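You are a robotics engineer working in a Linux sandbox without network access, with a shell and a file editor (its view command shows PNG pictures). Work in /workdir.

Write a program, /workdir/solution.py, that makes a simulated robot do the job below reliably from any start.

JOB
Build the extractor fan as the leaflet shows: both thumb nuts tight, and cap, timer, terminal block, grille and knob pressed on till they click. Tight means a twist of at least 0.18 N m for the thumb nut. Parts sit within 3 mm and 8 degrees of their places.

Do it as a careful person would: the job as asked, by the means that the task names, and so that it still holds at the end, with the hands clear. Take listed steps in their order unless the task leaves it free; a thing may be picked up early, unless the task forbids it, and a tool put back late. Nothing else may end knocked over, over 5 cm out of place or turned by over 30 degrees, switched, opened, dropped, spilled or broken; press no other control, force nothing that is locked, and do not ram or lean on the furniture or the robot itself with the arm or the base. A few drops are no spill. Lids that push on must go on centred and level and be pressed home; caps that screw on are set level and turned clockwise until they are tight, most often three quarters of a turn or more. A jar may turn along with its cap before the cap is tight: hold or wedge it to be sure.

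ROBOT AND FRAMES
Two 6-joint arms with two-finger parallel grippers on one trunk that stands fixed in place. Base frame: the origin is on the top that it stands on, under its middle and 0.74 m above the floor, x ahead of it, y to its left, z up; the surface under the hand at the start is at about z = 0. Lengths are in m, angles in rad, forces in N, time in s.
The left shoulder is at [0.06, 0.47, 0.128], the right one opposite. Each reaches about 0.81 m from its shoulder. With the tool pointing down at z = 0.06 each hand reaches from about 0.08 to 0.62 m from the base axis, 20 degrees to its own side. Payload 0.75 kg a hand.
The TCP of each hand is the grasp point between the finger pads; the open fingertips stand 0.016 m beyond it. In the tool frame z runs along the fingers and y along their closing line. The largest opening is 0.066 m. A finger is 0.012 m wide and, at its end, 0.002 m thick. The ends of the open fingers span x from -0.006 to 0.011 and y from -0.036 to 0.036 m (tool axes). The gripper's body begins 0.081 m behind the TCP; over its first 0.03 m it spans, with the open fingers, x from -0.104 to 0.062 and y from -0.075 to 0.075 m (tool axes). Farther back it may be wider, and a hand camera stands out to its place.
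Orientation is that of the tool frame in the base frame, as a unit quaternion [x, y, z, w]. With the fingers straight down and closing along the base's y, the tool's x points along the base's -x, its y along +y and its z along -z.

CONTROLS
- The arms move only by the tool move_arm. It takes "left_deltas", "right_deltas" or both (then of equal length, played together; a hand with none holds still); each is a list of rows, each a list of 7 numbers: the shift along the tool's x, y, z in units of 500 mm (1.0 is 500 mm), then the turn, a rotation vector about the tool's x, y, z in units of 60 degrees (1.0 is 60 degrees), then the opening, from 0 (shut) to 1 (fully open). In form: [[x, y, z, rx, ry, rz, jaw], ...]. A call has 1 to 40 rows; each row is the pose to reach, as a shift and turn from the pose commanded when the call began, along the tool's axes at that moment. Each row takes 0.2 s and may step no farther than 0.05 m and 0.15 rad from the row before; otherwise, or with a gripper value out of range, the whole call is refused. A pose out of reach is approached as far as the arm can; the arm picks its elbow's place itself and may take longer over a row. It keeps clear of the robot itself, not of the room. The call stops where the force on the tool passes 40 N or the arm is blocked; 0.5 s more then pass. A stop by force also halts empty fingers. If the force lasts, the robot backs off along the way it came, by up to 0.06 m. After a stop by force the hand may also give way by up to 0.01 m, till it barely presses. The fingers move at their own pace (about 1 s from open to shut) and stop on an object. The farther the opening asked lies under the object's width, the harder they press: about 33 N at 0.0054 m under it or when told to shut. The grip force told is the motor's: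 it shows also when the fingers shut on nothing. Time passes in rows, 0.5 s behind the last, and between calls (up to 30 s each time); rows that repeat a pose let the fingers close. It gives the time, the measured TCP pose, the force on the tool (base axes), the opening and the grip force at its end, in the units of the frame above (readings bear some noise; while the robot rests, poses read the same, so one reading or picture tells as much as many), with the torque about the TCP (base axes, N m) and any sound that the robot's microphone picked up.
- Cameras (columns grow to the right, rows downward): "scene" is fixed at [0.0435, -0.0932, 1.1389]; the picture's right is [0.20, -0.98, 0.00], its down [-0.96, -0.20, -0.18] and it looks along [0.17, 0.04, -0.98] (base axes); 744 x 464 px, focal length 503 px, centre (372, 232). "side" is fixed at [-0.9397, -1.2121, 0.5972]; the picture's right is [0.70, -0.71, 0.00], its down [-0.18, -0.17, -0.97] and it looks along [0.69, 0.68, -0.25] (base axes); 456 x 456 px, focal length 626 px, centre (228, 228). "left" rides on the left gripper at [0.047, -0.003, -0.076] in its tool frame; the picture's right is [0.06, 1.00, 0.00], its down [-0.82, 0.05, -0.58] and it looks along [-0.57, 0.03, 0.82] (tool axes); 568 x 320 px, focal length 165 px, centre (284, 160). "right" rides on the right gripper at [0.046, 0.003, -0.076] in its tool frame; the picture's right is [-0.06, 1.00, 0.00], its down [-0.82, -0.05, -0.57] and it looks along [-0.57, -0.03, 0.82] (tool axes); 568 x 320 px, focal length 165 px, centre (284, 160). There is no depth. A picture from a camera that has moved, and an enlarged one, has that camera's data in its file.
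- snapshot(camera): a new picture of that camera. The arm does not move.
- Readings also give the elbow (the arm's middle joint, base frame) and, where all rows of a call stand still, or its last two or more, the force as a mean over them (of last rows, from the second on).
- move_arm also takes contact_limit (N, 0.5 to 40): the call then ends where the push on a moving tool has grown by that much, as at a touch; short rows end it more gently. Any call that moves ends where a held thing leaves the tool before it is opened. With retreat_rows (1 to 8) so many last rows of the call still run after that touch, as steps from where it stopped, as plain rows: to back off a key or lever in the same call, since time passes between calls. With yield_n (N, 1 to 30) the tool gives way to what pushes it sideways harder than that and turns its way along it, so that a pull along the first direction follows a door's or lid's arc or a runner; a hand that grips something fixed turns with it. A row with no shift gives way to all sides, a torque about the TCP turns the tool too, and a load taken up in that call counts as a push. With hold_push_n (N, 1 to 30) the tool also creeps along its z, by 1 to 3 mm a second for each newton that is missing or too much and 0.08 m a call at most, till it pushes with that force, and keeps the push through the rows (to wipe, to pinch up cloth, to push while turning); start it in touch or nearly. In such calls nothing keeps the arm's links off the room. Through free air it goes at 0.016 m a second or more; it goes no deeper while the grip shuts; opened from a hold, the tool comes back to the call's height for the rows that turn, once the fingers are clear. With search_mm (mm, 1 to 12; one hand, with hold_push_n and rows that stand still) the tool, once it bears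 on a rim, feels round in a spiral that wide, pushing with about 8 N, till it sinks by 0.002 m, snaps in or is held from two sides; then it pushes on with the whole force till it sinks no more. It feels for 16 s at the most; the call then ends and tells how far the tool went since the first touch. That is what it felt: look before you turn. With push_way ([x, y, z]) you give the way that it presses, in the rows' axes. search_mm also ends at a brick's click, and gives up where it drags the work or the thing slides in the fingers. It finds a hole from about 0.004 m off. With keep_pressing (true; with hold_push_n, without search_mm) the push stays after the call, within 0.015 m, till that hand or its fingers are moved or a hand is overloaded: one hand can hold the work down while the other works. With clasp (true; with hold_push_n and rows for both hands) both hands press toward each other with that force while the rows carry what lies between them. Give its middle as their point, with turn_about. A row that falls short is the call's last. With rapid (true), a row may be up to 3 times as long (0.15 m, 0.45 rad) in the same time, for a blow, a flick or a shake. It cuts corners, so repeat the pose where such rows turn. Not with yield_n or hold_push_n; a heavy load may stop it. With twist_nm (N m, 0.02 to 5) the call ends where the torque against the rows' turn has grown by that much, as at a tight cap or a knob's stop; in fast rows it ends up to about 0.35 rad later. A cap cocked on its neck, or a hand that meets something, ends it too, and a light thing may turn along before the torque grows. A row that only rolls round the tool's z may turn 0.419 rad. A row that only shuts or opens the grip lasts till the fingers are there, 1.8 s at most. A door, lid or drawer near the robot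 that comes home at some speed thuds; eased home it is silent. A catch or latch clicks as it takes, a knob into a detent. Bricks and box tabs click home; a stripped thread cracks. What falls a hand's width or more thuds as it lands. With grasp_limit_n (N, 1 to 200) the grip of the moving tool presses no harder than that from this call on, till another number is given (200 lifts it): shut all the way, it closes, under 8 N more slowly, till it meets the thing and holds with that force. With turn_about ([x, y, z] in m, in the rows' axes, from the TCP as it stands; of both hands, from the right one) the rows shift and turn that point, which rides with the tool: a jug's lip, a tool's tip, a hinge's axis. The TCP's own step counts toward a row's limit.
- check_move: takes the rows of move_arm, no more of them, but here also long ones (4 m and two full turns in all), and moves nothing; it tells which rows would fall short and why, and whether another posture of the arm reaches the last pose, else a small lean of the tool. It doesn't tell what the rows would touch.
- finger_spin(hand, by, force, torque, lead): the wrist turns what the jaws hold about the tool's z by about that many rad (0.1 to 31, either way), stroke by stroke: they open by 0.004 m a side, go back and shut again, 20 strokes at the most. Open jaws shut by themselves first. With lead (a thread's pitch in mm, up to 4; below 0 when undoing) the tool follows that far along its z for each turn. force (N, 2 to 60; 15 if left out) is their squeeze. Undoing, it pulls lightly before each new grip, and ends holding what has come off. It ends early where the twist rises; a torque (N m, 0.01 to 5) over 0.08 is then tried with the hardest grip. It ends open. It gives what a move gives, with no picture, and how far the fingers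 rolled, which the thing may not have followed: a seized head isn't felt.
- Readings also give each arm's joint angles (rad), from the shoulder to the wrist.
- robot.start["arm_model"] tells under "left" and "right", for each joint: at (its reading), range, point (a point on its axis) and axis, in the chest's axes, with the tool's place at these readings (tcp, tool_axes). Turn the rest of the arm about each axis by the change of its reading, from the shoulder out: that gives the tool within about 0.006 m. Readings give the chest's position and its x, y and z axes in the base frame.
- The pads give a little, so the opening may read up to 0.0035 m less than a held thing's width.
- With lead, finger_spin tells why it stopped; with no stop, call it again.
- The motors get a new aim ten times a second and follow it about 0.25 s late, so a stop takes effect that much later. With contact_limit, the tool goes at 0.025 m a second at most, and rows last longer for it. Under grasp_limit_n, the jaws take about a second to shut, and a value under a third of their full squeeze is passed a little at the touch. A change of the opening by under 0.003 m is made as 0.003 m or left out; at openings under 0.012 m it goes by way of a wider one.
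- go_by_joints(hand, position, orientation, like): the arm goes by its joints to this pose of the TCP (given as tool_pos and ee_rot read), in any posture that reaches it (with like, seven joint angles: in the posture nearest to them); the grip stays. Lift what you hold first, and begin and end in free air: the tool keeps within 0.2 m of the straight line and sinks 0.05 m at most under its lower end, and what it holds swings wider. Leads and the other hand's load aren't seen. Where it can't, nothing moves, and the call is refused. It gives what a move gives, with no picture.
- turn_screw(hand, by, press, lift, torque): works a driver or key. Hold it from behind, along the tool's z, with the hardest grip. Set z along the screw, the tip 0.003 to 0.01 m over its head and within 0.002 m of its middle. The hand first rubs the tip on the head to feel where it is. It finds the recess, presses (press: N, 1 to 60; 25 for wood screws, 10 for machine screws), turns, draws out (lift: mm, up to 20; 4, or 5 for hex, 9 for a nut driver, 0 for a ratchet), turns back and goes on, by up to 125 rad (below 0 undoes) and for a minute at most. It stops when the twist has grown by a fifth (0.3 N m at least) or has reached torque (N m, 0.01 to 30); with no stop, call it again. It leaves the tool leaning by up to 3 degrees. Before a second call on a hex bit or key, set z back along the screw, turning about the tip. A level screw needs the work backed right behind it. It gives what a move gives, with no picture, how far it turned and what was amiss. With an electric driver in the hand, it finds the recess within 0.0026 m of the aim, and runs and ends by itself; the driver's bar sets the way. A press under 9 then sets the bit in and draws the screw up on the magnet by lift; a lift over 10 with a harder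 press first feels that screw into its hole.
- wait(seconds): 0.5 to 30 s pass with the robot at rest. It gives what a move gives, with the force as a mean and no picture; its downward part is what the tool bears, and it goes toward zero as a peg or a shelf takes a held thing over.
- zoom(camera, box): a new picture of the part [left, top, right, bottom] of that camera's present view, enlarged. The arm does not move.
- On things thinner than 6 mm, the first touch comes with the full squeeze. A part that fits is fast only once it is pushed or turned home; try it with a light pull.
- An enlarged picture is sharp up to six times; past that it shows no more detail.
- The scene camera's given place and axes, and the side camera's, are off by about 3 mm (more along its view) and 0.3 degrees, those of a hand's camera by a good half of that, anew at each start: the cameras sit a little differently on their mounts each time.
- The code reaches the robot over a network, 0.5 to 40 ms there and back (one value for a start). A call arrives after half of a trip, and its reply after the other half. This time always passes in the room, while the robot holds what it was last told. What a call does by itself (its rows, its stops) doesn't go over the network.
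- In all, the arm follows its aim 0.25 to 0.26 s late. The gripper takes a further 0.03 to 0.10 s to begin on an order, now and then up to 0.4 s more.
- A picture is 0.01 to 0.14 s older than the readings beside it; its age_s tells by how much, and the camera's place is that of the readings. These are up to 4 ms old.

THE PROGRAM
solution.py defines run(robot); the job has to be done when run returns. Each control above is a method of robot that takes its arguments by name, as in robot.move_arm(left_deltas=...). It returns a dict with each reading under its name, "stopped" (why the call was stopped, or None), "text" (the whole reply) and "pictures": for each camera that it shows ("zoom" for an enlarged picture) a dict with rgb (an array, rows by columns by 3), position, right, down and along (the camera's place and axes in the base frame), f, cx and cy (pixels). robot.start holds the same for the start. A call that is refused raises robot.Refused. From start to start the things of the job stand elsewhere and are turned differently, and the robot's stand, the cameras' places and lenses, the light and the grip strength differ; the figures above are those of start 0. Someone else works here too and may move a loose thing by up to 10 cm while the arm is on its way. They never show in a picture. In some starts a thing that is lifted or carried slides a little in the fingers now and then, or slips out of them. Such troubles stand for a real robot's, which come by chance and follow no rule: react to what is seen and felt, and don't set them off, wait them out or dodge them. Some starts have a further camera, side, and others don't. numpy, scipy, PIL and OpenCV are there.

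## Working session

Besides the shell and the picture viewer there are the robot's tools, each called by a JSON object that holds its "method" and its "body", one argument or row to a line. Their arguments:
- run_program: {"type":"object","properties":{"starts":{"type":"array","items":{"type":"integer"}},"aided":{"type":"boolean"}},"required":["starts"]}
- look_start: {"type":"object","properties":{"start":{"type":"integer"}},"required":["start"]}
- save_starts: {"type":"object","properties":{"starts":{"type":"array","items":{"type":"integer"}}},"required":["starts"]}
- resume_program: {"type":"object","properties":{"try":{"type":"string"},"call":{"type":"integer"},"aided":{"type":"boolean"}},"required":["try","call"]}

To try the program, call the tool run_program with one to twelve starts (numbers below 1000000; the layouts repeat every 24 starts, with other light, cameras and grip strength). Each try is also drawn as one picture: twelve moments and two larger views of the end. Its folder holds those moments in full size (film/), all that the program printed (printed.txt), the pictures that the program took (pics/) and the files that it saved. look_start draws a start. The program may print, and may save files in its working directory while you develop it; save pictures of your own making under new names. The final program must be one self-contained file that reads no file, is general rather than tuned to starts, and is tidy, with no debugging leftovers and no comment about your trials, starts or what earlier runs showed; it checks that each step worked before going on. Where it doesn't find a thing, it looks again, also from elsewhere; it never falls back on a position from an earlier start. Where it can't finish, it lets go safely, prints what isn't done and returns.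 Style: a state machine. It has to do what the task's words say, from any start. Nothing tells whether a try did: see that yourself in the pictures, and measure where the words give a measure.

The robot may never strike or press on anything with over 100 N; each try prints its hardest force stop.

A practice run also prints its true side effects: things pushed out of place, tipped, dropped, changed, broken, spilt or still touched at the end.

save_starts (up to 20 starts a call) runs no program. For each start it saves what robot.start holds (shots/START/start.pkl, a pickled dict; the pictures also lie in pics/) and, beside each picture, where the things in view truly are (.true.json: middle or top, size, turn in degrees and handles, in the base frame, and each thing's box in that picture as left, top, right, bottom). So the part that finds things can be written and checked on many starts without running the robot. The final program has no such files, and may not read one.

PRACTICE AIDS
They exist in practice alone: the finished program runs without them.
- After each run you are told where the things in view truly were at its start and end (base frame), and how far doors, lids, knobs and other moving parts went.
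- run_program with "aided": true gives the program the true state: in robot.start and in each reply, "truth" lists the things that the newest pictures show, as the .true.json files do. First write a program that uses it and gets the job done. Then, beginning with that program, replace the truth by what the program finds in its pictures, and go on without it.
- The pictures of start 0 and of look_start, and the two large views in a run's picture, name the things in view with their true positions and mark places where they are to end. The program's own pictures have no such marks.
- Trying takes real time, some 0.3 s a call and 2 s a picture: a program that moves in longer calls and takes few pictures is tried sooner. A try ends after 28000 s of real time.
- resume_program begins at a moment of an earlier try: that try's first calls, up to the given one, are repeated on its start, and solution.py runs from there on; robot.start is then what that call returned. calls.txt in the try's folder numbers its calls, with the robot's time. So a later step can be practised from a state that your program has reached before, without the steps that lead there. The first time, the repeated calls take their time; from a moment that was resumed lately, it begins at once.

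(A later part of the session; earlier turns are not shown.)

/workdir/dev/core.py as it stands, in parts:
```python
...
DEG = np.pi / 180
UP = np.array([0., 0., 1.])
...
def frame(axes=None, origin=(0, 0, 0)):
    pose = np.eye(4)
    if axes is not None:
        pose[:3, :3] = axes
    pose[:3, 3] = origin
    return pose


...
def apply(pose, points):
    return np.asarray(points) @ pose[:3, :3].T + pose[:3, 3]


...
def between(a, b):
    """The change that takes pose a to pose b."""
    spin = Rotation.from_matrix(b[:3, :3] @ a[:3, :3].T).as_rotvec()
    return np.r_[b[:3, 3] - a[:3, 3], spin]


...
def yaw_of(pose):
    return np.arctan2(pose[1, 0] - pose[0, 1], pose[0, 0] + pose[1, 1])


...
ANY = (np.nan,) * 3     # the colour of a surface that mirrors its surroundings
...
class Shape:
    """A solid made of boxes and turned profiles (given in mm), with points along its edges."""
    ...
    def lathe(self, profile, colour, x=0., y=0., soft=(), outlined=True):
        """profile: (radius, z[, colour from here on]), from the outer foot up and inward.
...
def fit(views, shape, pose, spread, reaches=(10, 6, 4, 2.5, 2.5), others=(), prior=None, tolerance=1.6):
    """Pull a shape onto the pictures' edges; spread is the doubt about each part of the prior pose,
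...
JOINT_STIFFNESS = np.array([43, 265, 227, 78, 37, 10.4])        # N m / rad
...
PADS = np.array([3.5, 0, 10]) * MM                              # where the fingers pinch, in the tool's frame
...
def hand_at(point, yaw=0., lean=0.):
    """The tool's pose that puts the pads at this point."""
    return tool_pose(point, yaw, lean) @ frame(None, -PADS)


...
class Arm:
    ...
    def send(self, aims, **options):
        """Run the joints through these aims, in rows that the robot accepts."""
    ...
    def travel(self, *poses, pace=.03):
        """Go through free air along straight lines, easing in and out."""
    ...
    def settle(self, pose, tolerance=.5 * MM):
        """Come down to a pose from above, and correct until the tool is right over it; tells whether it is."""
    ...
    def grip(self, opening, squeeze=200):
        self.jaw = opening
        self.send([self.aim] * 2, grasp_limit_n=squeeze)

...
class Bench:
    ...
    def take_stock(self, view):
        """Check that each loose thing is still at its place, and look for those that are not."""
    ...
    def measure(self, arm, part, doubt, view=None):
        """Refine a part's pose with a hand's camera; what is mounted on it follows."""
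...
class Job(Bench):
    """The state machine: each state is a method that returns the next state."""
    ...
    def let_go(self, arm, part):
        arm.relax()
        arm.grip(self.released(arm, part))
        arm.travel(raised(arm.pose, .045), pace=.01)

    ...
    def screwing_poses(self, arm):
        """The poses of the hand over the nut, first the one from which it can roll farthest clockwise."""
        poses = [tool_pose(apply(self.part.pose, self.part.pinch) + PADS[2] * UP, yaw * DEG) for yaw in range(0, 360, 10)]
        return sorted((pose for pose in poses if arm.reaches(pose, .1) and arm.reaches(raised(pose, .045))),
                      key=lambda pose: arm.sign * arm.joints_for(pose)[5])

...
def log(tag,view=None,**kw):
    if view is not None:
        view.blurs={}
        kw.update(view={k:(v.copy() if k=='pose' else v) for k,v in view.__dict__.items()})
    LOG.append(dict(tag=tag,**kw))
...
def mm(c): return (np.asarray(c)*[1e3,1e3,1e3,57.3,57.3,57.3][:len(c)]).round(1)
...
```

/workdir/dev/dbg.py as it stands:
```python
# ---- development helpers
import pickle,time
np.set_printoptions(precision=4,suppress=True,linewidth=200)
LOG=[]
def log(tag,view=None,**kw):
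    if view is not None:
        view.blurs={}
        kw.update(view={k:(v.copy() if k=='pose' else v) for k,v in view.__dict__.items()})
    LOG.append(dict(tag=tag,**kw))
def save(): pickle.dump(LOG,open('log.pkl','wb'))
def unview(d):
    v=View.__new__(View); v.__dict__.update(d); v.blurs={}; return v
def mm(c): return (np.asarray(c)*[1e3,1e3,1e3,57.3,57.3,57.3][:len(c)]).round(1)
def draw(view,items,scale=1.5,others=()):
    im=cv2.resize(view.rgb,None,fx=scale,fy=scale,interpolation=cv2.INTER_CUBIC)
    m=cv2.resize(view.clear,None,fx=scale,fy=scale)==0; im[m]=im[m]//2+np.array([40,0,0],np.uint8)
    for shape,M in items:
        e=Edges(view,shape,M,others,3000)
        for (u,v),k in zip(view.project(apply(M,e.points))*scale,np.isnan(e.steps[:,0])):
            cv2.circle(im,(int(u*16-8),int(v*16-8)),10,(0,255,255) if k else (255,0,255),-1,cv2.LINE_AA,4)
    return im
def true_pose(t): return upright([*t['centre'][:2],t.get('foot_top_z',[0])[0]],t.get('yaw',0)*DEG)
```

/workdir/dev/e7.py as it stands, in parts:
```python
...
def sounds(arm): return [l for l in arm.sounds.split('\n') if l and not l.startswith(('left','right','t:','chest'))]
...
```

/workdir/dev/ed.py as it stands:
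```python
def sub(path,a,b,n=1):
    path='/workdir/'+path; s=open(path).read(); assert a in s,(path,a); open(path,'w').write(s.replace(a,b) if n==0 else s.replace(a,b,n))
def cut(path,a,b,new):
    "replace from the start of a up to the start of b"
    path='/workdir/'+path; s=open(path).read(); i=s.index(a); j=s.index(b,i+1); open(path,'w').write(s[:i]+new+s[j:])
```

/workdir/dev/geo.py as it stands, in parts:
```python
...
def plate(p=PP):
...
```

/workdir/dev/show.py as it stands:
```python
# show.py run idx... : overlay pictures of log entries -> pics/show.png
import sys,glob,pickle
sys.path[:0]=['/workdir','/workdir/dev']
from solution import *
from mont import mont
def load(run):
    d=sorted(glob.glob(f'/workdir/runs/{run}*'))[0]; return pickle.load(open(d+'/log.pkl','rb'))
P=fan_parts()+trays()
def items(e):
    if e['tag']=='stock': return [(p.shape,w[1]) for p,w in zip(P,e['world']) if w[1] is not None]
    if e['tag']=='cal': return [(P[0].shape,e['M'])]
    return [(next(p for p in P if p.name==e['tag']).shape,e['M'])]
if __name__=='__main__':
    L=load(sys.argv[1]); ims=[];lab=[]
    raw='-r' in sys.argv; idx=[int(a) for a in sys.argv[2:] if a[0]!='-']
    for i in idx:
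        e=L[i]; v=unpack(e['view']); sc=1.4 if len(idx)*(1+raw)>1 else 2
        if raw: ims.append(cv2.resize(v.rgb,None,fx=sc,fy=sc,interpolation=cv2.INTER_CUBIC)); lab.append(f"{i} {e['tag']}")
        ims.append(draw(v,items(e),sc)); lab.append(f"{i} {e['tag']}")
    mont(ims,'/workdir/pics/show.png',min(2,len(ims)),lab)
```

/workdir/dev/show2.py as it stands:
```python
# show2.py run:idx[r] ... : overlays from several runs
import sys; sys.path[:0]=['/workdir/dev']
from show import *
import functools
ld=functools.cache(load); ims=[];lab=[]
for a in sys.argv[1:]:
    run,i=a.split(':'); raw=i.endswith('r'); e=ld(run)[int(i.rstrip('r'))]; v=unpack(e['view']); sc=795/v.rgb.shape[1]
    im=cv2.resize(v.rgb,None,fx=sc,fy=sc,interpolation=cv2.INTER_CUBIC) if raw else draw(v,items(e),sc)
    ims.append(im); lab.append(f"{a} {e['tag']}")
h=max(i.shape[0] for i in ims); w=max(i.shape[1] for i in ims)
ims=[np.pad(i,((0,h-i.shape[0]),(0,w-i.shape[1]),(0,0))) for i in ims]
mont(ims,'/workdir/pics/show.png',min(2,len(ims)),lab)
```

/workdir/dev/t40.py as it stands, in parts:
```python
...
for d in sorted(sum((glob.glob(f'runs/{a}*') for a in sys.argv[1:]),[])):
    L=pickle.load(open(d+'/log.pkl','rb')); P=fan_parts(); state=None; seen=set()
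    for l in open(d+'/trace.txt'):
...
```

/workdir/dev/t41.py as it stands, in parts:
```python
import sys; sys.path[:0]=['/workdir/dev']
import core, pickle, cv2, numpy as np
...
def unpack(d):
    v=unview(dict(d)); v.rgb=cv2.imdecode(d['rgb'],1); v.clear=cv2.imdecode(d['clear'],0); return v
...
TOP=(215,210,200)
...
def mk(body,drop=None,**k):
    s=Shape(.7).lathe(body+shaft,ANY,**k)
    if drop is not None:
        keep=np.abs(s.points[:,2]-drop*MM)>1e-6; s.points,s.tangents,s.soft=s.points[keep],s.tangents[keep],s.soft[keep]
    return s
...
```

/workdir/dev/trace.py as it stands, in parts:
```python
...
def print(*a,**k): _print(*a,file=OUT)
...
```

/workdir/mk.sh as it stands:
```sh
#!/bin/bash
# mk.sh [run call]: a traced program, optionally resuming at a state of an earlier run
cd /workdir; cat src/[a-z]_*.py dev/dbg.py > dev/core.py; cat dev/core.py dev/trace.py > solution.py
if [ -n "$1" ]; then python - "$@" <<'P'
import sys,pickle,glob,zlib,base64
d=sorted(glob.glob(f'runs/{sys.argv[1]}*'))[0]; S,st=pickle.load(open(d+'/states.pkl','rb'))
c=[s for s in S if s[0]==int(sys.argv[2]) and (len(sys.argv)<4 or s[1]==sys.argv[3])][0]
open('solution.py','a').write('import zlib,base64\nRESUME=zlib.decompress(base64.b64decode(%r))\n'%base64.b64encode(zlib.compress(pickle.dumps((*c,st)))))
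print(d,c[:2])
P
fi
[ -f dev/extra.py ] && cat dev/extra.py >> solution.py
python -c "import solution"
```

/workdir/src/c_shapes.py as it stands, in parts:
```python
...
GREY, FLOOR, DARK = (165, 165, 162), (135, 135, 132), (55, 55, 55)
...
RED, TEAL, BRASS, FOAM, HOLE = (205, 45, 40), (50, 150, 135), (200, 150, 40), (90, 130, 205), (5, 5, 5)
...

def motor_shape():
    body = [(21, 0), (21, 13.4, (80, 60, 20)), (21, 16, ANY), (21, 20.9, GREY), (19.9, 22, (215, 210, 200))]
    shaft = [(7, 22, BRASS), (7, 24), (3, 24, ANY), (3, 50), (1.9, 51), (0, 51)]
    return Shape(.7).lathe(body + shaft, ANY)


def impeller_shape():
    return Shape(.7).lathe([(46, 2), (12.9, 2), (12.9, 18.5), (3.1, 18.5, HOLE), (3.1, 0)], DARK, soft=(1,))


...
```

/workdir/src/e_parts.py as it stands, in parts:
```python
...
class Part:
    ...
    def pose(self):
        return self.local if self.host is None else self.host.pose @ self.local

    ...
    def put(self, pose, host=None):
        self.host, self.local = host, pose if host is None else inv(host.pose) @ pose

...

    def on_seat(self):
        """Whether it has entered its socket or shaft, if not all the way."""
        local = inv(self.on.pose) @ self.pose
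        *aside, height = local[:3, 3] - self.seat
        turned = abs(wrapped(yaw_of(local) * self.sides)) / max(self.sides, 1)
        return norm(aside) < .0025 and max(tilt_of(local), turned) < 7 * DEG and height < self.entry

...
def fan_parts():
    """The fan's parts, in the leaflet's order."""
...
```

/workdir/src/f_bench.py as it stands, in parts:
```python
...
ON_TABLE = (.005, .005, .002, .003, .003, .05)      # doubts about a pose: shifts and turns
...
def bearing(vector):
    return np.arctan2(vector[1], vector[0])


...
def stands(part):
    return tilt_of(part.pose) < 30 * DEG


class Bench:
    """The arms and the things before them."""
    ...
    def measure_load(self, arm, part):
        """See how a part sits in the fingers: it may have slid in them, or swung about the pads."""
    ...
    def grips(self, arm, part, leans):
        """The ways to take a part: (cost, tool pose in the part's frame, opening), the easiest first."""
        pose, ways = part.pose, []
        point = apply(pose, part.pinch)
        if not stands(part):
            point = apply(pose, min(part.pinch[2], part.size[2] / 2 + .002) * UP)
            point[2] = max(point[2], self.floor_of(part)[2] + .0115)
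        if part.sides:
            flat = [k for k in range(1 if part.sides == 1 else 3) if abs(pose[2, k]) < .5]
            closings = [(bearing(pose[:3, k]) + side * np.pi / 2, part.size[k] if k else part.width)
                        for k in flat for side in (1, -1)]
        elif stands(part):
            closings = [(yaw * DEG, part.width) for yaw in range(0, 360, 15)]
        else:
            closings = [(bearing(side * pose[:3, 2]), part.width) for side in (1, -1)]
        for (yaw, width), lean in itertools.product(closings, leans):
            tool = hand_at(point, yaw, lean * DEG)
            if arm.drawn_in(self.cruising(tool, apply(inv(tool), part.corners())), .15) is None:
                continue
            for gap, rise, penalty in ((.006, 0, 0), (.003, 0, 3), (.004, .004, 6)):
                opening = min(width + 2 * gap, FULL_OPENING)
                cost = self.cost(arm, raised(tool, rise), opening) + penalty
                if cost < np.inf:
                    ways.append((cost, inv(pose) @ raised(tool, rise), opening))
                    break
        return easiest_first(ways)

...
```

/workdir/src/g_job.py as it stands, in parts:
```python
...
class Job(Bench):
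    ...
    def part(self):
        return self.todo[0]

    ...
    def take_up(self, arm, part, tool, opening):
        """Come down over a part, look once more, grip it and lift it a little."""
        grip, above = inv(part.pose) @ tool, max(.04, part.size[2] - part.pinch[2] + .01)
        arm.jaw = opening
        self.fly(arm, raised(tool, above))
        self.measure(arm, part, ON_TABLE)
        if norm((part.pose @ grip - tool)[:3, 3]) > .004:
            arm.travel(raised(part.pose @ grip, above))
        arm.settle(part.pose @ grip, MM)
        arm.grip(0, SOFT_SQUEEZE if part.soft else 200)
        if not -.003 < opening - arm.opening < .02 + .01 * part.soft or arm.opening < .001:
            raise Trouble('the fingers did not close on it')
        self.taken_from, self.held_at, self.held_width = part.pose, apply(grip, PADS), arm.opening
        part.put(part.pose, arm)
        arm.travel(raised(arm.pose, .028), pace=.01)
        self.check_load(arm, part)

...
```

View /workdir/pics/show.png

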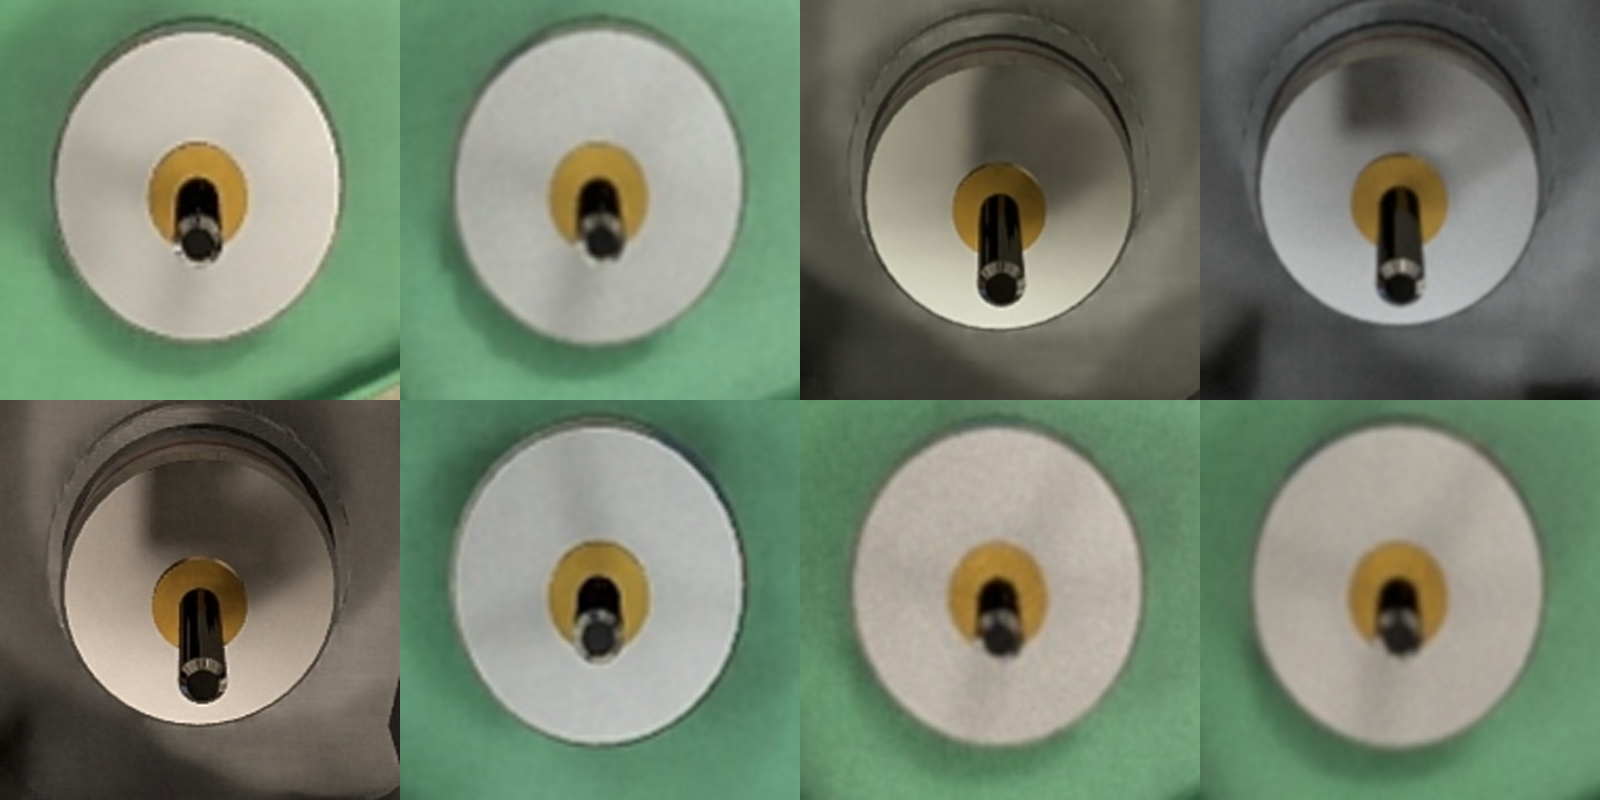

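```bash
cd /workdir; cat > /tmp/e1.py <<'E'
import sys; sys.path[:0]=['/workdir/dev']
from ed import *
cut('src/c_shapes.py',"def motor_shape","def impeller_shape",'''def motor_shape():
    shape = Shape(.7).lathe([(21, 0), (21, 13.4, (80, 60, 20)), (21, 16)], ANY)
    shape.lathe([(21, 16), (21, 20.9, GREY), (20, 22)], ANY, outlined=False)
    top = [(20, 22), (7, 22, BRASS), (7, 24), (3, 24, ANY), (3, 50), (1.9, 51), (0, 51)]
    return shape.lathe(top, (215, 210, 200))


''')
sub('src/e_parts.py',"""    def on_seat(self):""",'''    def width_along(self, way):
        """How wide it is between fingers that close this way, given in its own frame."""
        return self.size[np.abs(way).argmax()] if self.sides == 2 else self.width

    def on_seat(self):''')
sub('src/g_job.py',"""        if not -.003 < opening - arm.opening < .02 + .01 * part.soft or arm.opening < .001:
""","""        width = part.width_along(grip[:3, 1])
        if not max(width - (.02 if part.soft else .005), .001) < arm.opening < width + .0035:
""")
sub('src/f_bench.py',"""            flat = [k for k in range(1 if part.sides == 1 else 3) if abs(pose[2, k]) < .5]
            closings = [(bearing(pose[:3, k]) + side * np.pi / 2, part.size[k] if k else part.width)
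                        for k in flat for side in (1, -1)]
        elif stands(part):
            closings = [(yaw * DEG, part.width) for yaw in range(0, 360, 15)]
        else:
            closings = [(bearing(side * pose[:3, 2]), part.width) for side in (1, -1)]
        for (yaw, width), lean in itertools.product(closings, leans):
            tool = hand_at(point, yaw, lean * DEG)
""","""            flat = [k for k in range(1 if part.sides == 1 else 3) if abs(pose[2, k]) < .5]
            yaws = [bearing(pose[:3, k]) + side * np.pi / 2 for k in flat for side in (1, -1)]
        elif stands(part):
            yaws = np.arange(0, 360, 15) * DEG
        else:
            yaws = [bearing(side * pose[:3, 2]) for side in (1, -1)]
        for yaw, lean in itertools.product(yaws, leans):
            tool = hand_at(point, yaw, lean * DEG)
            width = part.width_along(tool[:3, 1] @ pose[:3, :3])
""")
E
python /tmp/e1.py; ./mk.sh; cat > /tmp/t.py <<'E'
import sys; sys.path[:0]=['/workdir/dev']
import t41
from t41 import *
import glob
old=mk(low+[(21,20.9,GREY),(19.9,22,TOP)]); new=motor_shape()
for st in('inspect','pick','check'):
    r=[]
    for o in O:
        if o['state']!=st: continue
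        M=o['e']['M']; eye=o['v'].pose[:3,3]; mid=apply(M,[0,0,.022])
        for dz in(-.002,.002):
            ray=mid-eye; g=frame(None,ray*(o['z']+dz-M[2,3])/ray[2])@M
            p,sc,_=fit([o['v']],new,g,ON_TABLE); r.append(((p[2,3]-o['z'])*1e3,sc))
            if r[-1][0]>2.6 and st=='check': print(o['run'],o['k'])
    r=np.array(r); print('   %-8s'%st,np.percentile(r[:,0],[0,5,25,50,75,95,100]).round(1),np.percentile(r[:,1],[0,50]).round(2))
# chains: pick view, then the loads
class A: pass
for d in sorted(glob.glob('runs/034*')+glob.glob('runs/032*')):
    L=pickle.load(open(d+'/log.pkl','rb')); p=fan_parts()[1]; out=d[5:]; prev=None
    for i,e in enumerate(L[:45]):
        if e['tag']!='motor' or 'rec' in e: continue
        v=unpack(e['view'])
        if 'load' not in e:
            if prev: break
            M0=e['M']; M=fit([v],new,e['M'],ON_TABLE)[0]; continue
        a=A(); a.pose=e['load']; a.opening=.041; a.look=lambda *x:v
        if not prev: p.put(e['before']@inv(M0)@M,a)
        else: p.host=a
        b=p.pose.copy(); prev=1
        try: Bench.measure_load(None,a,p); c=between(b,p.pose); T=a.pose[:3,:3].T; out+=' %s'%mm(np.r_[T@c[:3],(T@c[3:])[1]*1e-3/DEG])
        except Trouble: out+=' LOST'
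    print(out)
E
python /tmp/t.py; cat dev/t21.py | head -30
```

```text
   inspect  [0.4 0.6 1.1 1.4 1.8 2.3 2.6] [0.8  0.88]
   pick     [-0.   0.1  0.4  0.6  0.9  1.3  1.4] [0.8  0.88]
031_start8 32
031_start8 40
031_start8 40
   check    [-0.6 -0.5 -0.3 -0.   0.2  0.6  3.7] [0.66 0.83]
032_start1 [-0.2 -0.3 -0.1 -0. ] [-0.1  0.1 -0.5 -0. ] [ 0.5 -0.1  0.1  0. ] [-0.1  0.2  0.2  0. ]
032_start12 [-0.4 -0.5 -0.  -0. ] [-0.1  0.3  0.3 -0. ] [ 0.1 -0.  -0.4 -0. ]
032_start16 [-0.5  0.8  0.2 -0. ] [-0.1  0.1  0.8  0. ] [ 0.3 -0.3 -0.8  0. ] [-0.2 -0.  -0.3  0. ]
032_start17 [ 0.3 -0.1 -0.4 -0. ] [-0.5  0.2  0.5  0. ] [-0.  -0.2 -0.3  0. ]
032_start18 [-0.5 -0.4  0.1 -0. ] [ 0.1  0.4 -0.4 -0. ]
032_start19 [-0.2 -0.2  0.2 -0. ] [ 0.1  0.1  0.1 -0. ] [ 0.1 -0.3 -0.2 -0. ]
032_start27 [-0.   0.  -0.1 -0. ] [-0.   0.1  0.  -0. ] [-0.2 -0.5  0.2 -0. ]
032_start32 [-0.3 -0.1  0.1 -0. ] [ 0.4 -0.  -0.1 -0. ] [-0.5 -0.2 -0.2  0. ]
032_start4 [ 0.2  0.9 -0.5 -0. ] [-0.2  0.3  0.5  0. ] [ 0.1 -0.1 -0.6 -0. ]
032_start7 [-0.1 -0.4 -0.2 -0. ] [-0.   0.3 -0.1 -0. ] [ 0.  -0.5 -0.3  0. ] [ 0.1  0.4 -0.  -0. ]
034_start25 [-1.8 -0.4  4.7 -0. ] [-3.1 -0.1  3.4 -0. ] [-0.7  0.3  1.  -0. ]
034_start26 [ 0.1  0.8  0.2 -0. ] [-0.4  0.2  0.4  0. ] [ 0.6 -0.3 -0.6  0. ]
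034_start30 [-0.2 -1.  -0.1 -0. ] [-2.5  0.8  3.5  0. ] [-0.8  0.1  0.9 -0. ]
034_start33 [-0.2  1.1 -0.4 -0. ] [-0.2  0.2  0.7  0. ] [ 0.6 -0.1 -0.6  0. ]
034_start34 [-0.4  1.2 -0.1 -0. ] [ 0.1 -0.1  0.2  0. ] [ 0.2 -0.3 -0.7 -0. ]
034_start36 [-0.1  0.8  0.2 -0. ] [-0.1  0.2 -0.2 -0. ] [ 0.2 -0.5 -0.7 -0. ]
034_start40 [-0.1  0.6 -0.5 -0. ] [-1.4  0.2  1.9 -0. ] [-2.1  0.3  2.4 -0. ] [-0.3 -0.5  0.2 -0. ]
034_start41 [-0.3 -0.  -0.4 -0. ] [-0.2  0.3 -0.1 -0. ] [-0.1 -0.3 -0.3 -0. ]
034_start42 [-0.3 -0.2  0.  -0. ] [ 0.1 -0.   0.6  0. ] [ 0.1 -0.1 -0.7  0. ]
034_start43 [ 0.1 -1.2 -0.4 -0. ] [ 0.   0.   0.1 -0. ]
# finder on the saved starts
import sys,json,time; sys.path[:0]=['/workdir/dev']
from core import *
class R0:
    class Refused(Exception): pass
NAMES={'back plate':'fan back plate','motor':'fan motor','cap':'spinner cap','timer':'timer module','hood':'fan hood','knob':'timer knob','grille':'round grille','green tray':'green parts tray','blue tray':'blue parts tray'}
import core
_s=core.search; SC={}
def search(view,part,*a,**k):
    r=_s(view,part,*a,**k); SC[id(part)]=r; return r
core.search=search
for s in map(int,sys.argv[1:]):
    r=R0(); r.start=pickle.load(open(f'/workdir/shots/{s}/start.pkl','rb')); B=Bench(r); t0=time.time()
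    T=json.load(open(f'/workdir/shots/{s}/pics/000_scene.true.json')); T=T if isinstance(T,list) else T['things']
    B.take_stock(B.scene); out=f'{s:2d} {time.time()-t0:.0f}s'
    for p in B.parts+B.trays:
        tt=[t for t in T if t['name']==NAMES.get(p.name,p.name)]
        if not tt: out+=f' {p.name[:4]}:-'; continue
        def err(pose): return min(norm(apply(pose,p.size*UP/2)[:2]-t['centre'][:2]) for t in tt)
        good=max([sc for sc,pose in SC.get(id(p),[]) if err(pose)<.018],default=0); bad=max([sc for sc,pose in SC.get(id(p),[]) if err(pose)>=.018],default=0)
        out+=f" {p.name[:4]}:{good*100:.0f}"+(f'/{bad*100:.0f}' if bad>.08 else '')+('' if p.known and err(p.pose)<.018 else '!!')
    print(out,flush=True)
```

```bash
cd /workdir; (python dev/t21.py 0 1 2 3 4 5 6 7 8 9 & python dev/t21.py 10 11 12 13 14 15 16 17 18 19; wait) | sort -n | cut -c1-170; python dev/t34.py 034 | grep -E "probes|load"
```

```text
 0 18s back:52/9 moto:62/20 impe:65 cap:71 term:67 capa:71/17 time:57/28 hood:73/22 thum:74/31 thum:55/33 filt:48/21 knob:53 gril:75 gree:48 blue:-
 1 14s back:29 moto:52/17 impe:34 cap:66 term:57 capa:41/26 time:50/16 hood:57/16 thum:39 thum:28/13 filt:40/10 knob:49 gril:53 gree:- blue:-
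 2 18s back:37/8 moto:57 impe:27 cap:60 term:39 capa:58/18 time:39/21 hood:60/16 thum:50/23 thum:38/23 filt:54 knob:45 gril:63 gree:- blue:-
 3 19s back:55/9 moto:62 impe:73 cap:75 term:70 capa:64/25 time:73/27 hood:68/20 thum:67/31 thum:63/31 filt:48/16 knob:56 gril:67 gree:- blue:-
 4 16s back:32 moto:52/15 impe:23 cap:56 term:57 capa:51/17 time:45/22 hood:55/20 thum:30/14 thum:28/14 filt:37/15 knob:36 gril:58 gree:- blue:-
 5 14s back:54/9 moto:66/20 impe:77 cap:78 term:68 capa:86/21 time:58/34 hood:72/20 thum:80/21 thum:65/21 filt:59/16 knob:58 gril:71 gree:- blue:-
 6 16s back:51/11 moto:65/18 impe:67 cap:72 term:46 capa:84/42 time:65/31 hood:67/24 thum:78/26 thum:71/26 filt:62/13 knob:52 gril:74 gree:- blue:-
 7 16s back:56 moto:63 impe:72 cap:71 term:65 capa:66/27 time:65/28 hood:69/21 thum:78/24 thum:77/24 filt:53/20 knob:54 gril:68 gree:57 blue:-
 8 20s back:59/10 moto:0/55!! impe:68 cap:77 term:65 capa:61/25 time:52/27 hood:69/19 thum:71/20 thum:63/20 filt:63/17 knob:53 gril:73 gree:- blue:-
 9 20s back:54/10 moto:62 impe:70 cap:70 term:66 capa:65/41 time:64/29 hood:71/17 thum:64/24 thum:47/24 filt:62/19 knob:66 gril:75 gree:- blue:-
10 19s back:36/13 moto:49/13 impe:0/8!! cap:65 term:58 capa:55/22 time:43/18 hood:59/16 thum:38/22 thum:36/22 filt:47 knob:47 gril:54 gree:- blue:-
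11 14s back:49 moto:58 impe:57 cap:73 term:67 capa:50/25 time:54/25 hood:65/16 thum:60/16 thum:58/16 filt:55/16 knob:56 gril:65 gree:- blue:-
12 19s back:52/11 moto:56/13 impe:63 cap:72 term:64 capa:74/18 time:58/30 hood:73/25 thum:77/27 thum:74/27 filt:52/17 knob:64 gril:74 gree:- blue:-
13 17s back:43/15 moto:69 impe:48 cap:70 term:70 capa:57/22 time:28/25 hood:61/24 thum:60/21 thum:54/21 filt:45/23 knob:42 gril:61 gree:49 blue:-
14 18s back:53 moto:64/15 impe:75 cap:74 term:71 capa:80/20 time:57/31 hood:69/17 thum:73/21 thum:57/21 filt:64/14 knob:56 gril:75 gree:34 blue:-
15 19s back:55/15 moto:57/16 impe:53/16 cap:72 term:70 capa:82/43 time:60/30 hood:66/20 thum:72/31 thum:71/31 filt:51/15 knob:50 gril:69/9 gree:- blue:-
16 17s back:56/12 moto:64/16 impe:70 cap:70 term:72 capa:72/18 time:70/29 hood:71/23 thum:74/30 thum:74/30 filt:51/20 knob:55 gril:70 gree:- blue:-
17 20s back:53/13 moto:64/20 impe:69 cap:72 term:70 capa:77/32 time:72/22 hood:52/18 thum:70/35 thum:61/35 filt:62/12 knob:62 gril:63 gree:37 blue:-
18 20s back:50/11 moto:59/17 impe:70/14 cap:75 term:73 capa:80 time:68/32 hood:69/18 thum:70/44 thum:51/44 filt:48/22 knob:63 gril:77 gree:- blue:-
19 16s back:50/11 moto:65/16 impe:69 cap:70 term:70 capa:79/30 time:71/30 hood:72/22 thum:76/13 thum:74/13 filt:55/19 knob:53 gril:72 gree:- blue:-
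motor probes [1, 1, 1, 1, 1, 1, 2, 1, 0, 1, 0, 1, 0, 1, 1, 0, 1]
impeller probes [1, 1, 1, 1, 1, 1, 1, 1, 1, 1]
cap probes [1, 1, 1, 1, 1, 1, 1, 3, 2, 1]
terminal probes [2, 1, 4, 1, 4, 2, 1, 6, 1, 2]
capacitor probes [1, 1, 1, 1, 1, 1, 1, 1, 1, 1]
timer probes [1, 1, 3, 2, 2, 3, 1, 5, 1, 1]
hood probes [1, 1, 1, 1, 1, 1, 1, 2, 1, 2]
thumb probes [1, 1, 1, 1, 1, 1, 1, 1, 1, 1, 1, 3, 1, 1, 1, 1, 1, 1, 2, 1]
filter probes [1, 1, 1, 1, 1, 1, 1, 1, 1, 1]
knob probes [1, 3, 1, 1, 1, 2, 1, 1, 1, 1]
grille probes [1, 1, 1, 1, 1, 1, 1, 1, 1, 1]
034_start25    load 181 filter pad 0.77 (0.80) [0.8 0.5 5.6 0.  0.2 0.1]
034_start25    load 185 filter pad 0.59 (0.84) [ 2.2  0.2  6.1 -0.   0.2  0. ]
034_start26    load 104 hood 0.76 (0.76) [-2.2 -0.8  4.5  0.5  0.3 -0.3]
034_start33    load 26 motor 0.65 (0.73) [ 1.6  1.1 -4.4 -0.1 -0.2  0. ]
034_start34    load 26 motor 0.66 (0.75) [ 1.7  1.1 -4.5  0.  -0.2 -0. ]
034_start36    load 26 motor 0.65 (0.77) [ 1.8  0.7 -4.  -0.1 -0.2  0. ]
034_start40    load 87 timer 0.98 (0.99) [-3.   0.4  2.9 -0.  -0.  -0.1]
034_start40    load 180 filter pad 0.62 (0.83) [ 0.2 -0.3  6.2  0.   0.2  0.1]
034_start40    load 184 filter pad 0.90 (0.90) [ 0.6  0.2  1.2  0.  -6.8  0.5]
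034_start41    load 26 motor 0.64 (0.73) [ 1.8 -0.  -4.7 -0.1 -0.2  0. ]
034_start42    load 26 motor 0.60 (0.72) [ 1.6 -0.4 -4.1 -0.2 -0.3  0. ]
034_start43    load 26 motor 0.61 (0.72) [ 2.2 -1.2 -4.8 -0.2 -0.2 -0. ]
034_start43    load 47 motor 0.77 (0.78) [ 4.1 -0.3 -6.3  0.2 -0.2  0. ]
034_start43    load 127 timer 0.86 (0.76) [-2.3  0.7  4.5 -0.1 -0.1  0.1]
034_start43    load 143 hood 0.68 (0.68) [ 3.1  0.2  5.5 -0.8 -0.9  0.1]
034_start43    load 222 filter pad 0.74 (0.76) [-0.6 -0.1  6.1  0.  -0.   0.4]
```

```bash
cd /workdir; cat dev/t35.py; python dev/t35.py 034 2>&1 | cut -c1-260 | head -40; cat > /tmp/t.py <<'E'
import sys,json; sys.path[:0]=['/workdir/dev']
from core import *
class R0: pass
r=R0(); r.start=pickle.load(open(f'/workdir/shots/8/start.pkl','rb')); B=Bench(r); B.take_stock(B.scene)
T=json.load(open(f'/workdir/shots/8/pics/000_scene.true.json')); T=T if isinstance(T,list) else T['things']
print([t['centre'] for t in T if 'motor' in t['name']],B.parts[1].middle,B.parts[1].pose[2,3])
E
python /tmp/t.py
```

```text
import glob,re,collections,sys,numpy as np
want=sys.argv[1].split(',')
for f in sorted(sum((glob.glob(f'runs/{a}*/trace.txt') for a in sys.argv[2:]),[])):
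    part=None; prev=''; out=''
    for l in open(f):
        if l[0]=='[':
            w=l.split()
            if part and out.count('|')>1: print(f[5:-10],part,out)
            part=w[2] if w[1]=='mount' and w[2] in want else None; out=''
        elif part and l.startswith('    push'):
            b=re.findall(r'\[([^\]]*)\]',l); x,y,z=map(float,b[1].split()); F=eval('['+b[2]+']')
            out+=(' | (%.1f,%.1f) '%(x,y) if prev.startswith('    settle') else ' ')+'%.1f/%.0f'%(z,F[2])
        if not l.startswith('    !'): prev=l
[[0.425, 0.335, 0.03]] [0.4302 0.3527 0.0295] 0.004045516109113221
```

```bash
cd /workdir; python dev/t35.py terminal,timer,cap,knob,thumb 032 034 | cut -c1-260
```

```text
032_start16 timer  | (0.1,-1.3) 6.3/6 | (-0.1,-0.2) 6.1/7 | (0.3,-0.4) 5.9/9 | (0.1,-1.5) 6.3/7 | (0.3,-0.7) 5.8/9 3.0/15 -0.5/12
032_start17 terminal  | (-0.3,-1.4) 7.1/9 | (0.2,-0.2) 4.0/3 0.2/7 0.1/11 -0.0/14 -1.2/16
032_start17 timer  | (-0.1,0.1) 6.2/6 | (-0.2,-0.3) 5.7/6 1.4/11 0.1/9
032_start18 terminal  | (0.3,-0.7) 6.2/8 | (1.3,-1.6) 7.6/13 | (0.3,0.3) 3.8/4 0.6/11 0.5/13 -0.3/18
032_start19 cap  | (0.3,-0.4) 6.7/6 | (-0.4,0.9) 2.7/4 1.5/10 0.6/9
032_start19 terminal  | (-0.0,-1.4) 6.9/12 | (1.1,0.4) 6.7/14 | (-0.6,0.0) 3.9/5 0.4/11 0.3/13 0.2/16 -0.8/20
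032_start27 terminal  | (-0.1,-0.9) 6.6/11 | (1.0,-1.4) 6.7/12 | (-0.5,0.5) 3.9/3 0.3/9 0.2/13 -0.9/18
032_start27 timer  | (-0.4,-1.8) 7.8/14 | (-0.2,-0.2) 5.9/8 | (0.0,-0.8) 6.4/7 | (-0.1,-0.1) 6.1/8 | (-0.1,0.2) 6.5/5 | (0.0,-0.3) 5.7/9 3.2/16 -0.9/11
032_start27 thumb  | (0.5,-0.4) 10.7/8 | (-0.7,0.1) 6.4/3 5.3/8
032_start32 knob  | (-0.5,0.8) 7.1/6 | (0.1,-0.5) 7.2/6 | (-0.7,0.4) 6.7/4 1.4/13 1.4/16 0.4/16
032_start4 cap  | (0.8,-1.9) 7.3/5 | (-0.7,0.8) 2.9/3 1.7/8 0.7/9
032_start7 cap  | (0.3,-0.6) 6.4/5 | (0.4,0.0) 3.3/2 1.4/9 0.4/13
032_start7 thumb  | (0.2,-0.1) 12.0/8 | (0.5,-0.3) 12.0/8 | (0.4,0.1) 10.6/3 | (1.0,0.1) 11.5/8 | (-0.0,0.2) 11.4/2 | (0.1,-1.0) 12.6/2 | (0.7,-0.7) 11.7/9
032_start7 thumb  | (-0.2,0.0) 11.4/3 | (0.6,0.2) 10.3/3 | (0.0,0.1) 11.0/3 | (0.6,0.8) 10.2/1 | (0.0,1.3) 7.0/3 6.9/6
034_start25 terminal  | (0.2,-0.6) 6.7/18 | (-0.2,-0.2) 4.1/4 0.3/6 0.2/11 -0.0/14 -0.9/16
034_start26 knob  | (0.7,-0.2) 7.1/11 | (-0.1,-0.5) 7.2/11 | (-0.1,0.2) 4.9/4 1.8/6 1.7/11 1.6/19 0.8/24
034_start30 terminal  | (-0.4,-0.3) 6.5/17 | (0.6,-0.4) 6.6/12 | (0.1,-0.5) 6.0/9 | (-0.1,0.2) 2.4/3 -0.1/7 -0.2/10 -0.4/14 -0.5/17 -1.3/18
034_start30 timer  | (-0.4,-0.1) 6.9/5 | (-0.3,-0.2) 6.6/5 | (-0.3,-0.4) 6.4/5 3.0/14 -1.3/9
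034_start33 timer  | (-0.1,-0.4) 7.5/4 | (0.1,0.1) 5.7/6 3.0/16 -0.8/12
034_start34 terminal  | (-0.0,-0.9) 6.2/9 | (-0.7,-0.7) 6.2/11 | (1.6,-1.6) 7.3/10 | (0.0,0.4) 3.0/2 0.2/8 0.1/14 -1.1/14
034_start34 timer  | (0.1,0.1) 7.3/5 | (-0.2,-0.4) 5.4/9 3.4/15 -0.7/11
034_start36 terminal  | (-0.6,-1.3) 7.0/11 | (-0.7,0.3) 3.5/4 0.4/11 0.3/13 -0.7/18
034_start36 timer  | (-0.0,-0.1) 7.2/4 | (-0.2,-1.2) 7.2/4 | (-0.0,-0.4) 5.8/7 3.1/15 -1.1/13
034_start36 thumb  | (-0.1,0.7) 10.4/2 | (-0.0,0.3) 10.3/4 | (0.4,0.5) 7.7/1 5.4/2
034_start36 knob  | (0.3,-0.7) 7.3/6 | (-0.0,-0.2) 6.6/10 1.4/14 0.3/19
034_start41 cap  | (0.1,-1.1) 7.3/7 | (1.3,-1.7) 8.8/6 | (-0.5,0.8) 2.9/3 1.5/10
034_start41 terminal  | (0.2,-1.0) 7.1/15 | (0.4,-1.0) 7.7/11 | (-0.1,-0.4) 7.5/14 | (0.0,-0.7) 7.3/16 | (-0.3,-0.9) 7.6/14 | (-0.4,0.5) 4.1/5 1.4/10 1.2/15 0.4/17
034_start41 timer  | (0.0,-0.6) 6.6/8 | (-0.1,-0.2) 6.8/6 | (-0.3,-0.4) 7.6/5 | (-0.3,-0.0) 6.9/5 | (-0.2,-0.1) 6.2/7 3.1/15 -0.6/11
034_start42 cap  | (0.6,-1.1) 7.3/8 | (-0.2,0.9) 4.7/3 2.4/7 1.6/15
034_start43 terminal  | (1.3,-1.4) 8.0/14 | (-0.0,0.3) 5.7/4 1.0/12 0.9/13 0.7/17
034_start43 thumb  | (-0.1,-0.2) 10.0/7 | (0.2,-0.8) 8.3/5 4.5/8
```

```bash
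cd /workdir; grep -A2 "check timer" runs/034_start42/trace.txt runs/034_start36/trace.txt | cut -c1-150; ls pics | head -50; grep -A40 "tighten" runs/034_start42/trace.txt | grep -E "^ [-0-9]" | cut -c1-200 | head -12
```

```text
runs/034_start42/trace.txt:[302] check timer t=471
runs/034_start42/trace.txt-    see 98 back plate 0.67 [-0.2 -0.  -0.1  0.   0.  -0.1]
runs/034_start42/trace.txt-    see 99 timer 0.74 [-0.6  0.5  0.9  0.8  1.4  0.1]
--
runs/034_start36/trace.txt:[324] check timer t=507
runs/034_start36/trace.txt-    see 102 back plate 0.68 [-0.1  0.  -0.2 -0.   0.   0. ]
runs/034_start36/trace.txt-    see 103 timer 0.82 [-0.1  0.2  0.5 -0.1  1.   0.1]
show.png
 0.00 0.02 0.01    see 126 hood 0.84 [-0.1 -0.   0.1  0.   0.  -0.3]
 -0.01 0.04 -0.00    see 128 hood 0.84 [-0.4  0.4 -0.1  0.   0.  -0.5]
 0.07 0.06 0.07    see 130 hood 0.83 [-0.1 -0.1 -0.1  0.   0.  -0.1]
 0.07 0.09 0.04    see 132 hood 0.82 [ 0.1  0.4 -0.2  0.   0.   0.1]
 0.08 0.06 0.01 -0.01 0.05 0.05 0.01    see 134 hood 0.82 [-0.3  1.3 -0.   0.   0.  -0.6]
 0.08 0.07 0.07 0.06 0.04 0.05 0.04    see 136 hood 0.82 [ 0.  -0.2  0.   0.   0.  -0. ]
 0.06 0.09 0.06 0.06 0.07 0.14 0.20 0.23    see 138 hood 0.82 [-0.   0.3  0.   0.  -0.  -0.1]
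 0.18 0.22 0.19 0.25 0.29 0.31[546] check thumb nut t=908
 0.07 0.05 0.05    see 159 hood 0.79 [ 0.4 -0.   0.1 -0.1  0.   0.1]
 0.07 0.01 0.05    see 161 hood 0.78 [-0.3  0.9 -0.1 -0.  -0.   0.4]
 0.07 0.02 0.03    see 163 hood 0.78 [-0.2 -0.2  0.1  0.  -0.   0. ]
 0.04 0.01 0.01    see 165 hood 0.79 [ 0.1  1.7 -0.3 -0.  -0.   0.8]
```

```bash
cd /workdir; python dev/show2.py 034_start42:99r 034_start36:103r 034_start42:98r 034_start36:102r; for d in runs/034*; do grep -E "check thumb" $d/trace.txt | grep -E "^ " | sed -e 's/\[.*//' | tr '\n' '|'; echo; done
```

```text
 0.16 0.18 0.18 0.29 0.32| 0.06 0.06 0.09 0.12 0.16 0.21 0.25 0.28 0.33 0.33|
 0.24 0.26 0.31 0.36| 0.25 0.26 0.33 0.15 0.33 0.32|
 0.22 0.23 0.29 0.29 0.34 0.39| 0.25 0.27 0.25 0.30 0.32|
 0.29 0.29 0.27 0.32 0.32| 0.28 0.26 0.29 0.31 0.31 0.30 0.35|
 0.26 0.21 0.28 0.27 0.25 0.29 0.34| 0.27 0.28 0.27 0.27 0.30 0.34|
 0.20 0.24 0.30| 0.27 0.27 0.29 0.30 0.31|
 0.28 0.20 0.34 0.28| 0.27 0.29 0.32|
 0.26 0.23 0.27 0.27 0.38| 0.27 0.29 0.27 0.35 0.33|
 0.18 0.22 0.19 0.25 0.29 0.31| 0.25 0.25 0.23 0.28 0.30 0.31|
 0.22 0.30 0.28 0.32 0.22 0.21 0.35 0.42| 0.24 0.23 0.24 0.34 0.36|
```

View /workdir/pics/show.png

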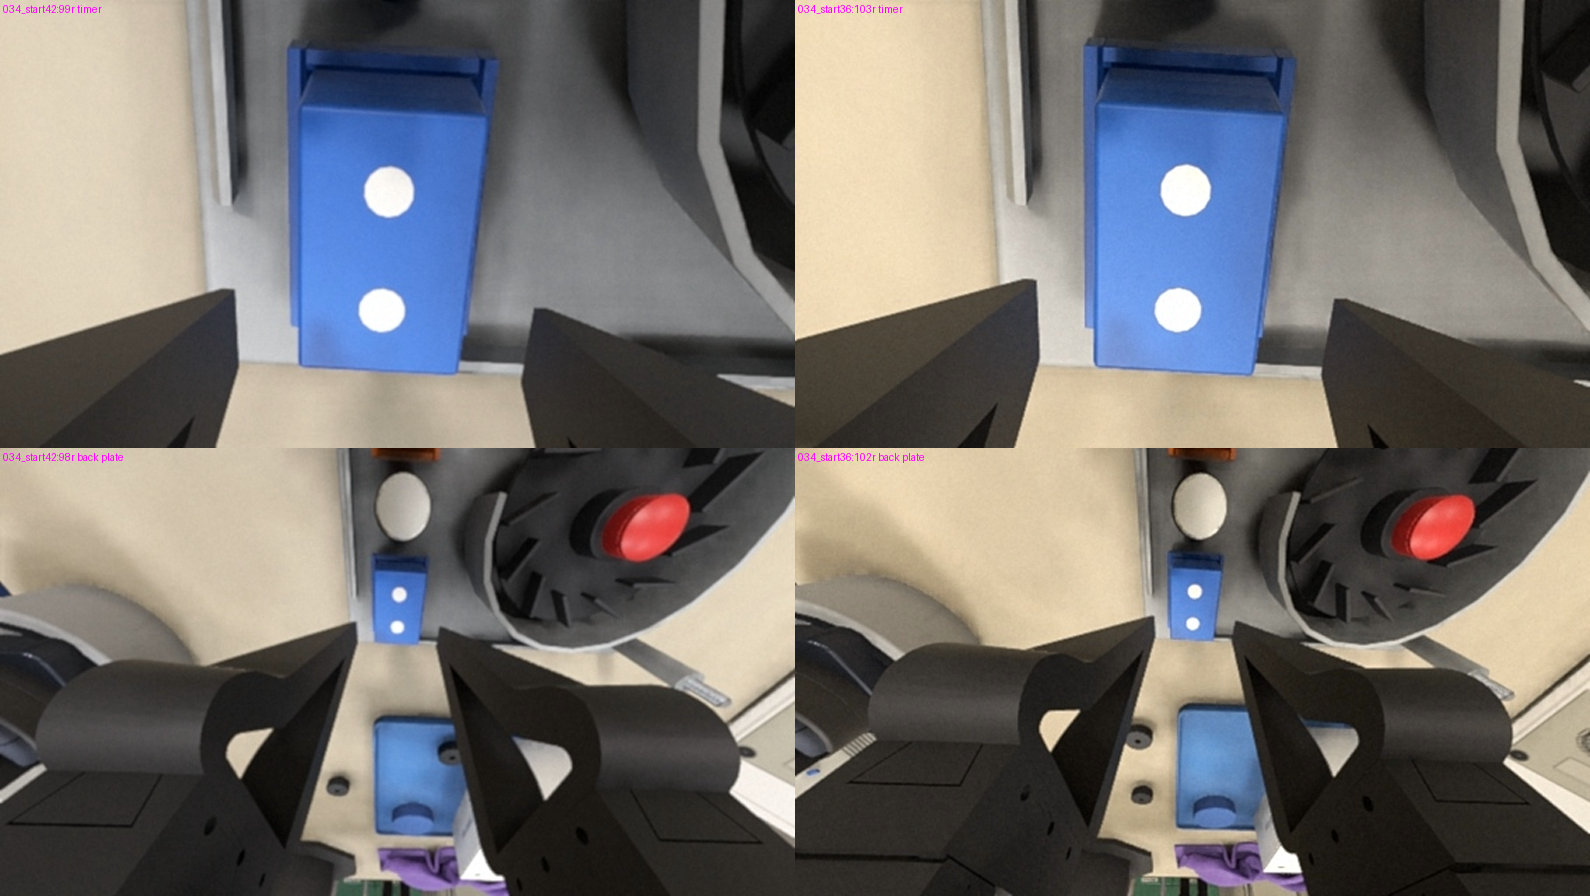

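```bash
cd /workdir; grep -n -E "^\[|check thumb" runs/034_start42/trace.txt | sed -e 's/.*\[/[/' | grep thumb; cat > dev/extra.py <<'E'
def _exp(J):
    arm,nut=J.arm,J.part
    import builtins
    def stroke(axes):
        arm.travel(frame(axes, apply(nut.pose, nut.pinch) + .045 * UP)); J.measure(arm,J.plate,ON_TABLE); J.measure(arm, nut, ON_TABLE)
        arm.settle(frame(axes, apply(nut.pose, nut.pinch) + PADS[2] * UP)); arm.grip(0)
    def tw(a):
        q=arm.joints[5]; roll = arm.sign * a * np.eye(6)[5]; arm.send([arm.aim + roll] * 2)
        builtins.print('%.2f: %.2f %.3f'%(arm.sign*(arm.joints[5]-q0),arm.reply[arm.side+'_torque'][2],arm.sign*(arm.aim-arm.joints)[5]*JOINT_STIFFNESS[5]),arm.sounds[-30:] if 'crack' in arm.sounds else '',end=' | ')
        return arm.sign*(arm.aim-arm.joints)[5]*JOINT_STIFFNESS[5]
    P=J.screwing_poses(arm); arm.sounds=''
    arm.travel(frame(P[len(P)//4][:3,:3], apply(nut.pose, nut.pinch) + .045 * UP)); q0=arm.joints[5]
    builtins.print('air')
    for a in (.15,.15,.15,-.15,-.15,-.15): tw(a)
    stroke(P[len(P)//4][:3,:3]); q0=arm.joints[5]
    builtins.print('\nundo')
    for _ in range(7): tw(-.1)
    builtins.print('\ndo')
    for _ in range(26):
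        if tw(.17)>.75 or 'crack' in arm.sounds or arm.sign*arm.joints[5]>2.7: break
    J.let_go(arm,nut); J.measure(arm,J.plate,ON_TABLE); builtins.print('\n',yaw_of(J.plate.pose)/DEG)
Job.check=_exp
E
./mk.sh 034_start42 546 check
```

```text
[336] survey thumb nut t=517
[340] inspect thumb nut t=529
[342] plan thumb nut t=534
[342] pick thumb nut t=534
[350] relay thumb nut t=549
[361] inspect thumb nut t=563
[366] plan thumb nut t=577
[366] pick thumb nut t=577
[374] mount thumb nut t=587
[388] check thumb nut t=603
[390] steady thumb nut t=603
[398] tighten thumb nut t=623
[546] check thumb nut t=908
[548] survey thumb nut t=908
[552] inspect thumb nut t=919
[554] plan thumb nut t=924
[554] pick thumb nut t=924
[562] relay thumb nut t=939
[573] inspect thumb nut t=954
[578] plan thumb nut t=967
[578] pick thumb nut t=967
[586] mount thumb nut t=976
[601] check thumb nut t=994
[603] steady thumb nut t=994
[611] tighten thumb nut t=1016
[762] check thumb nut t=1306
runs/034_start42 (546, 'check')
```

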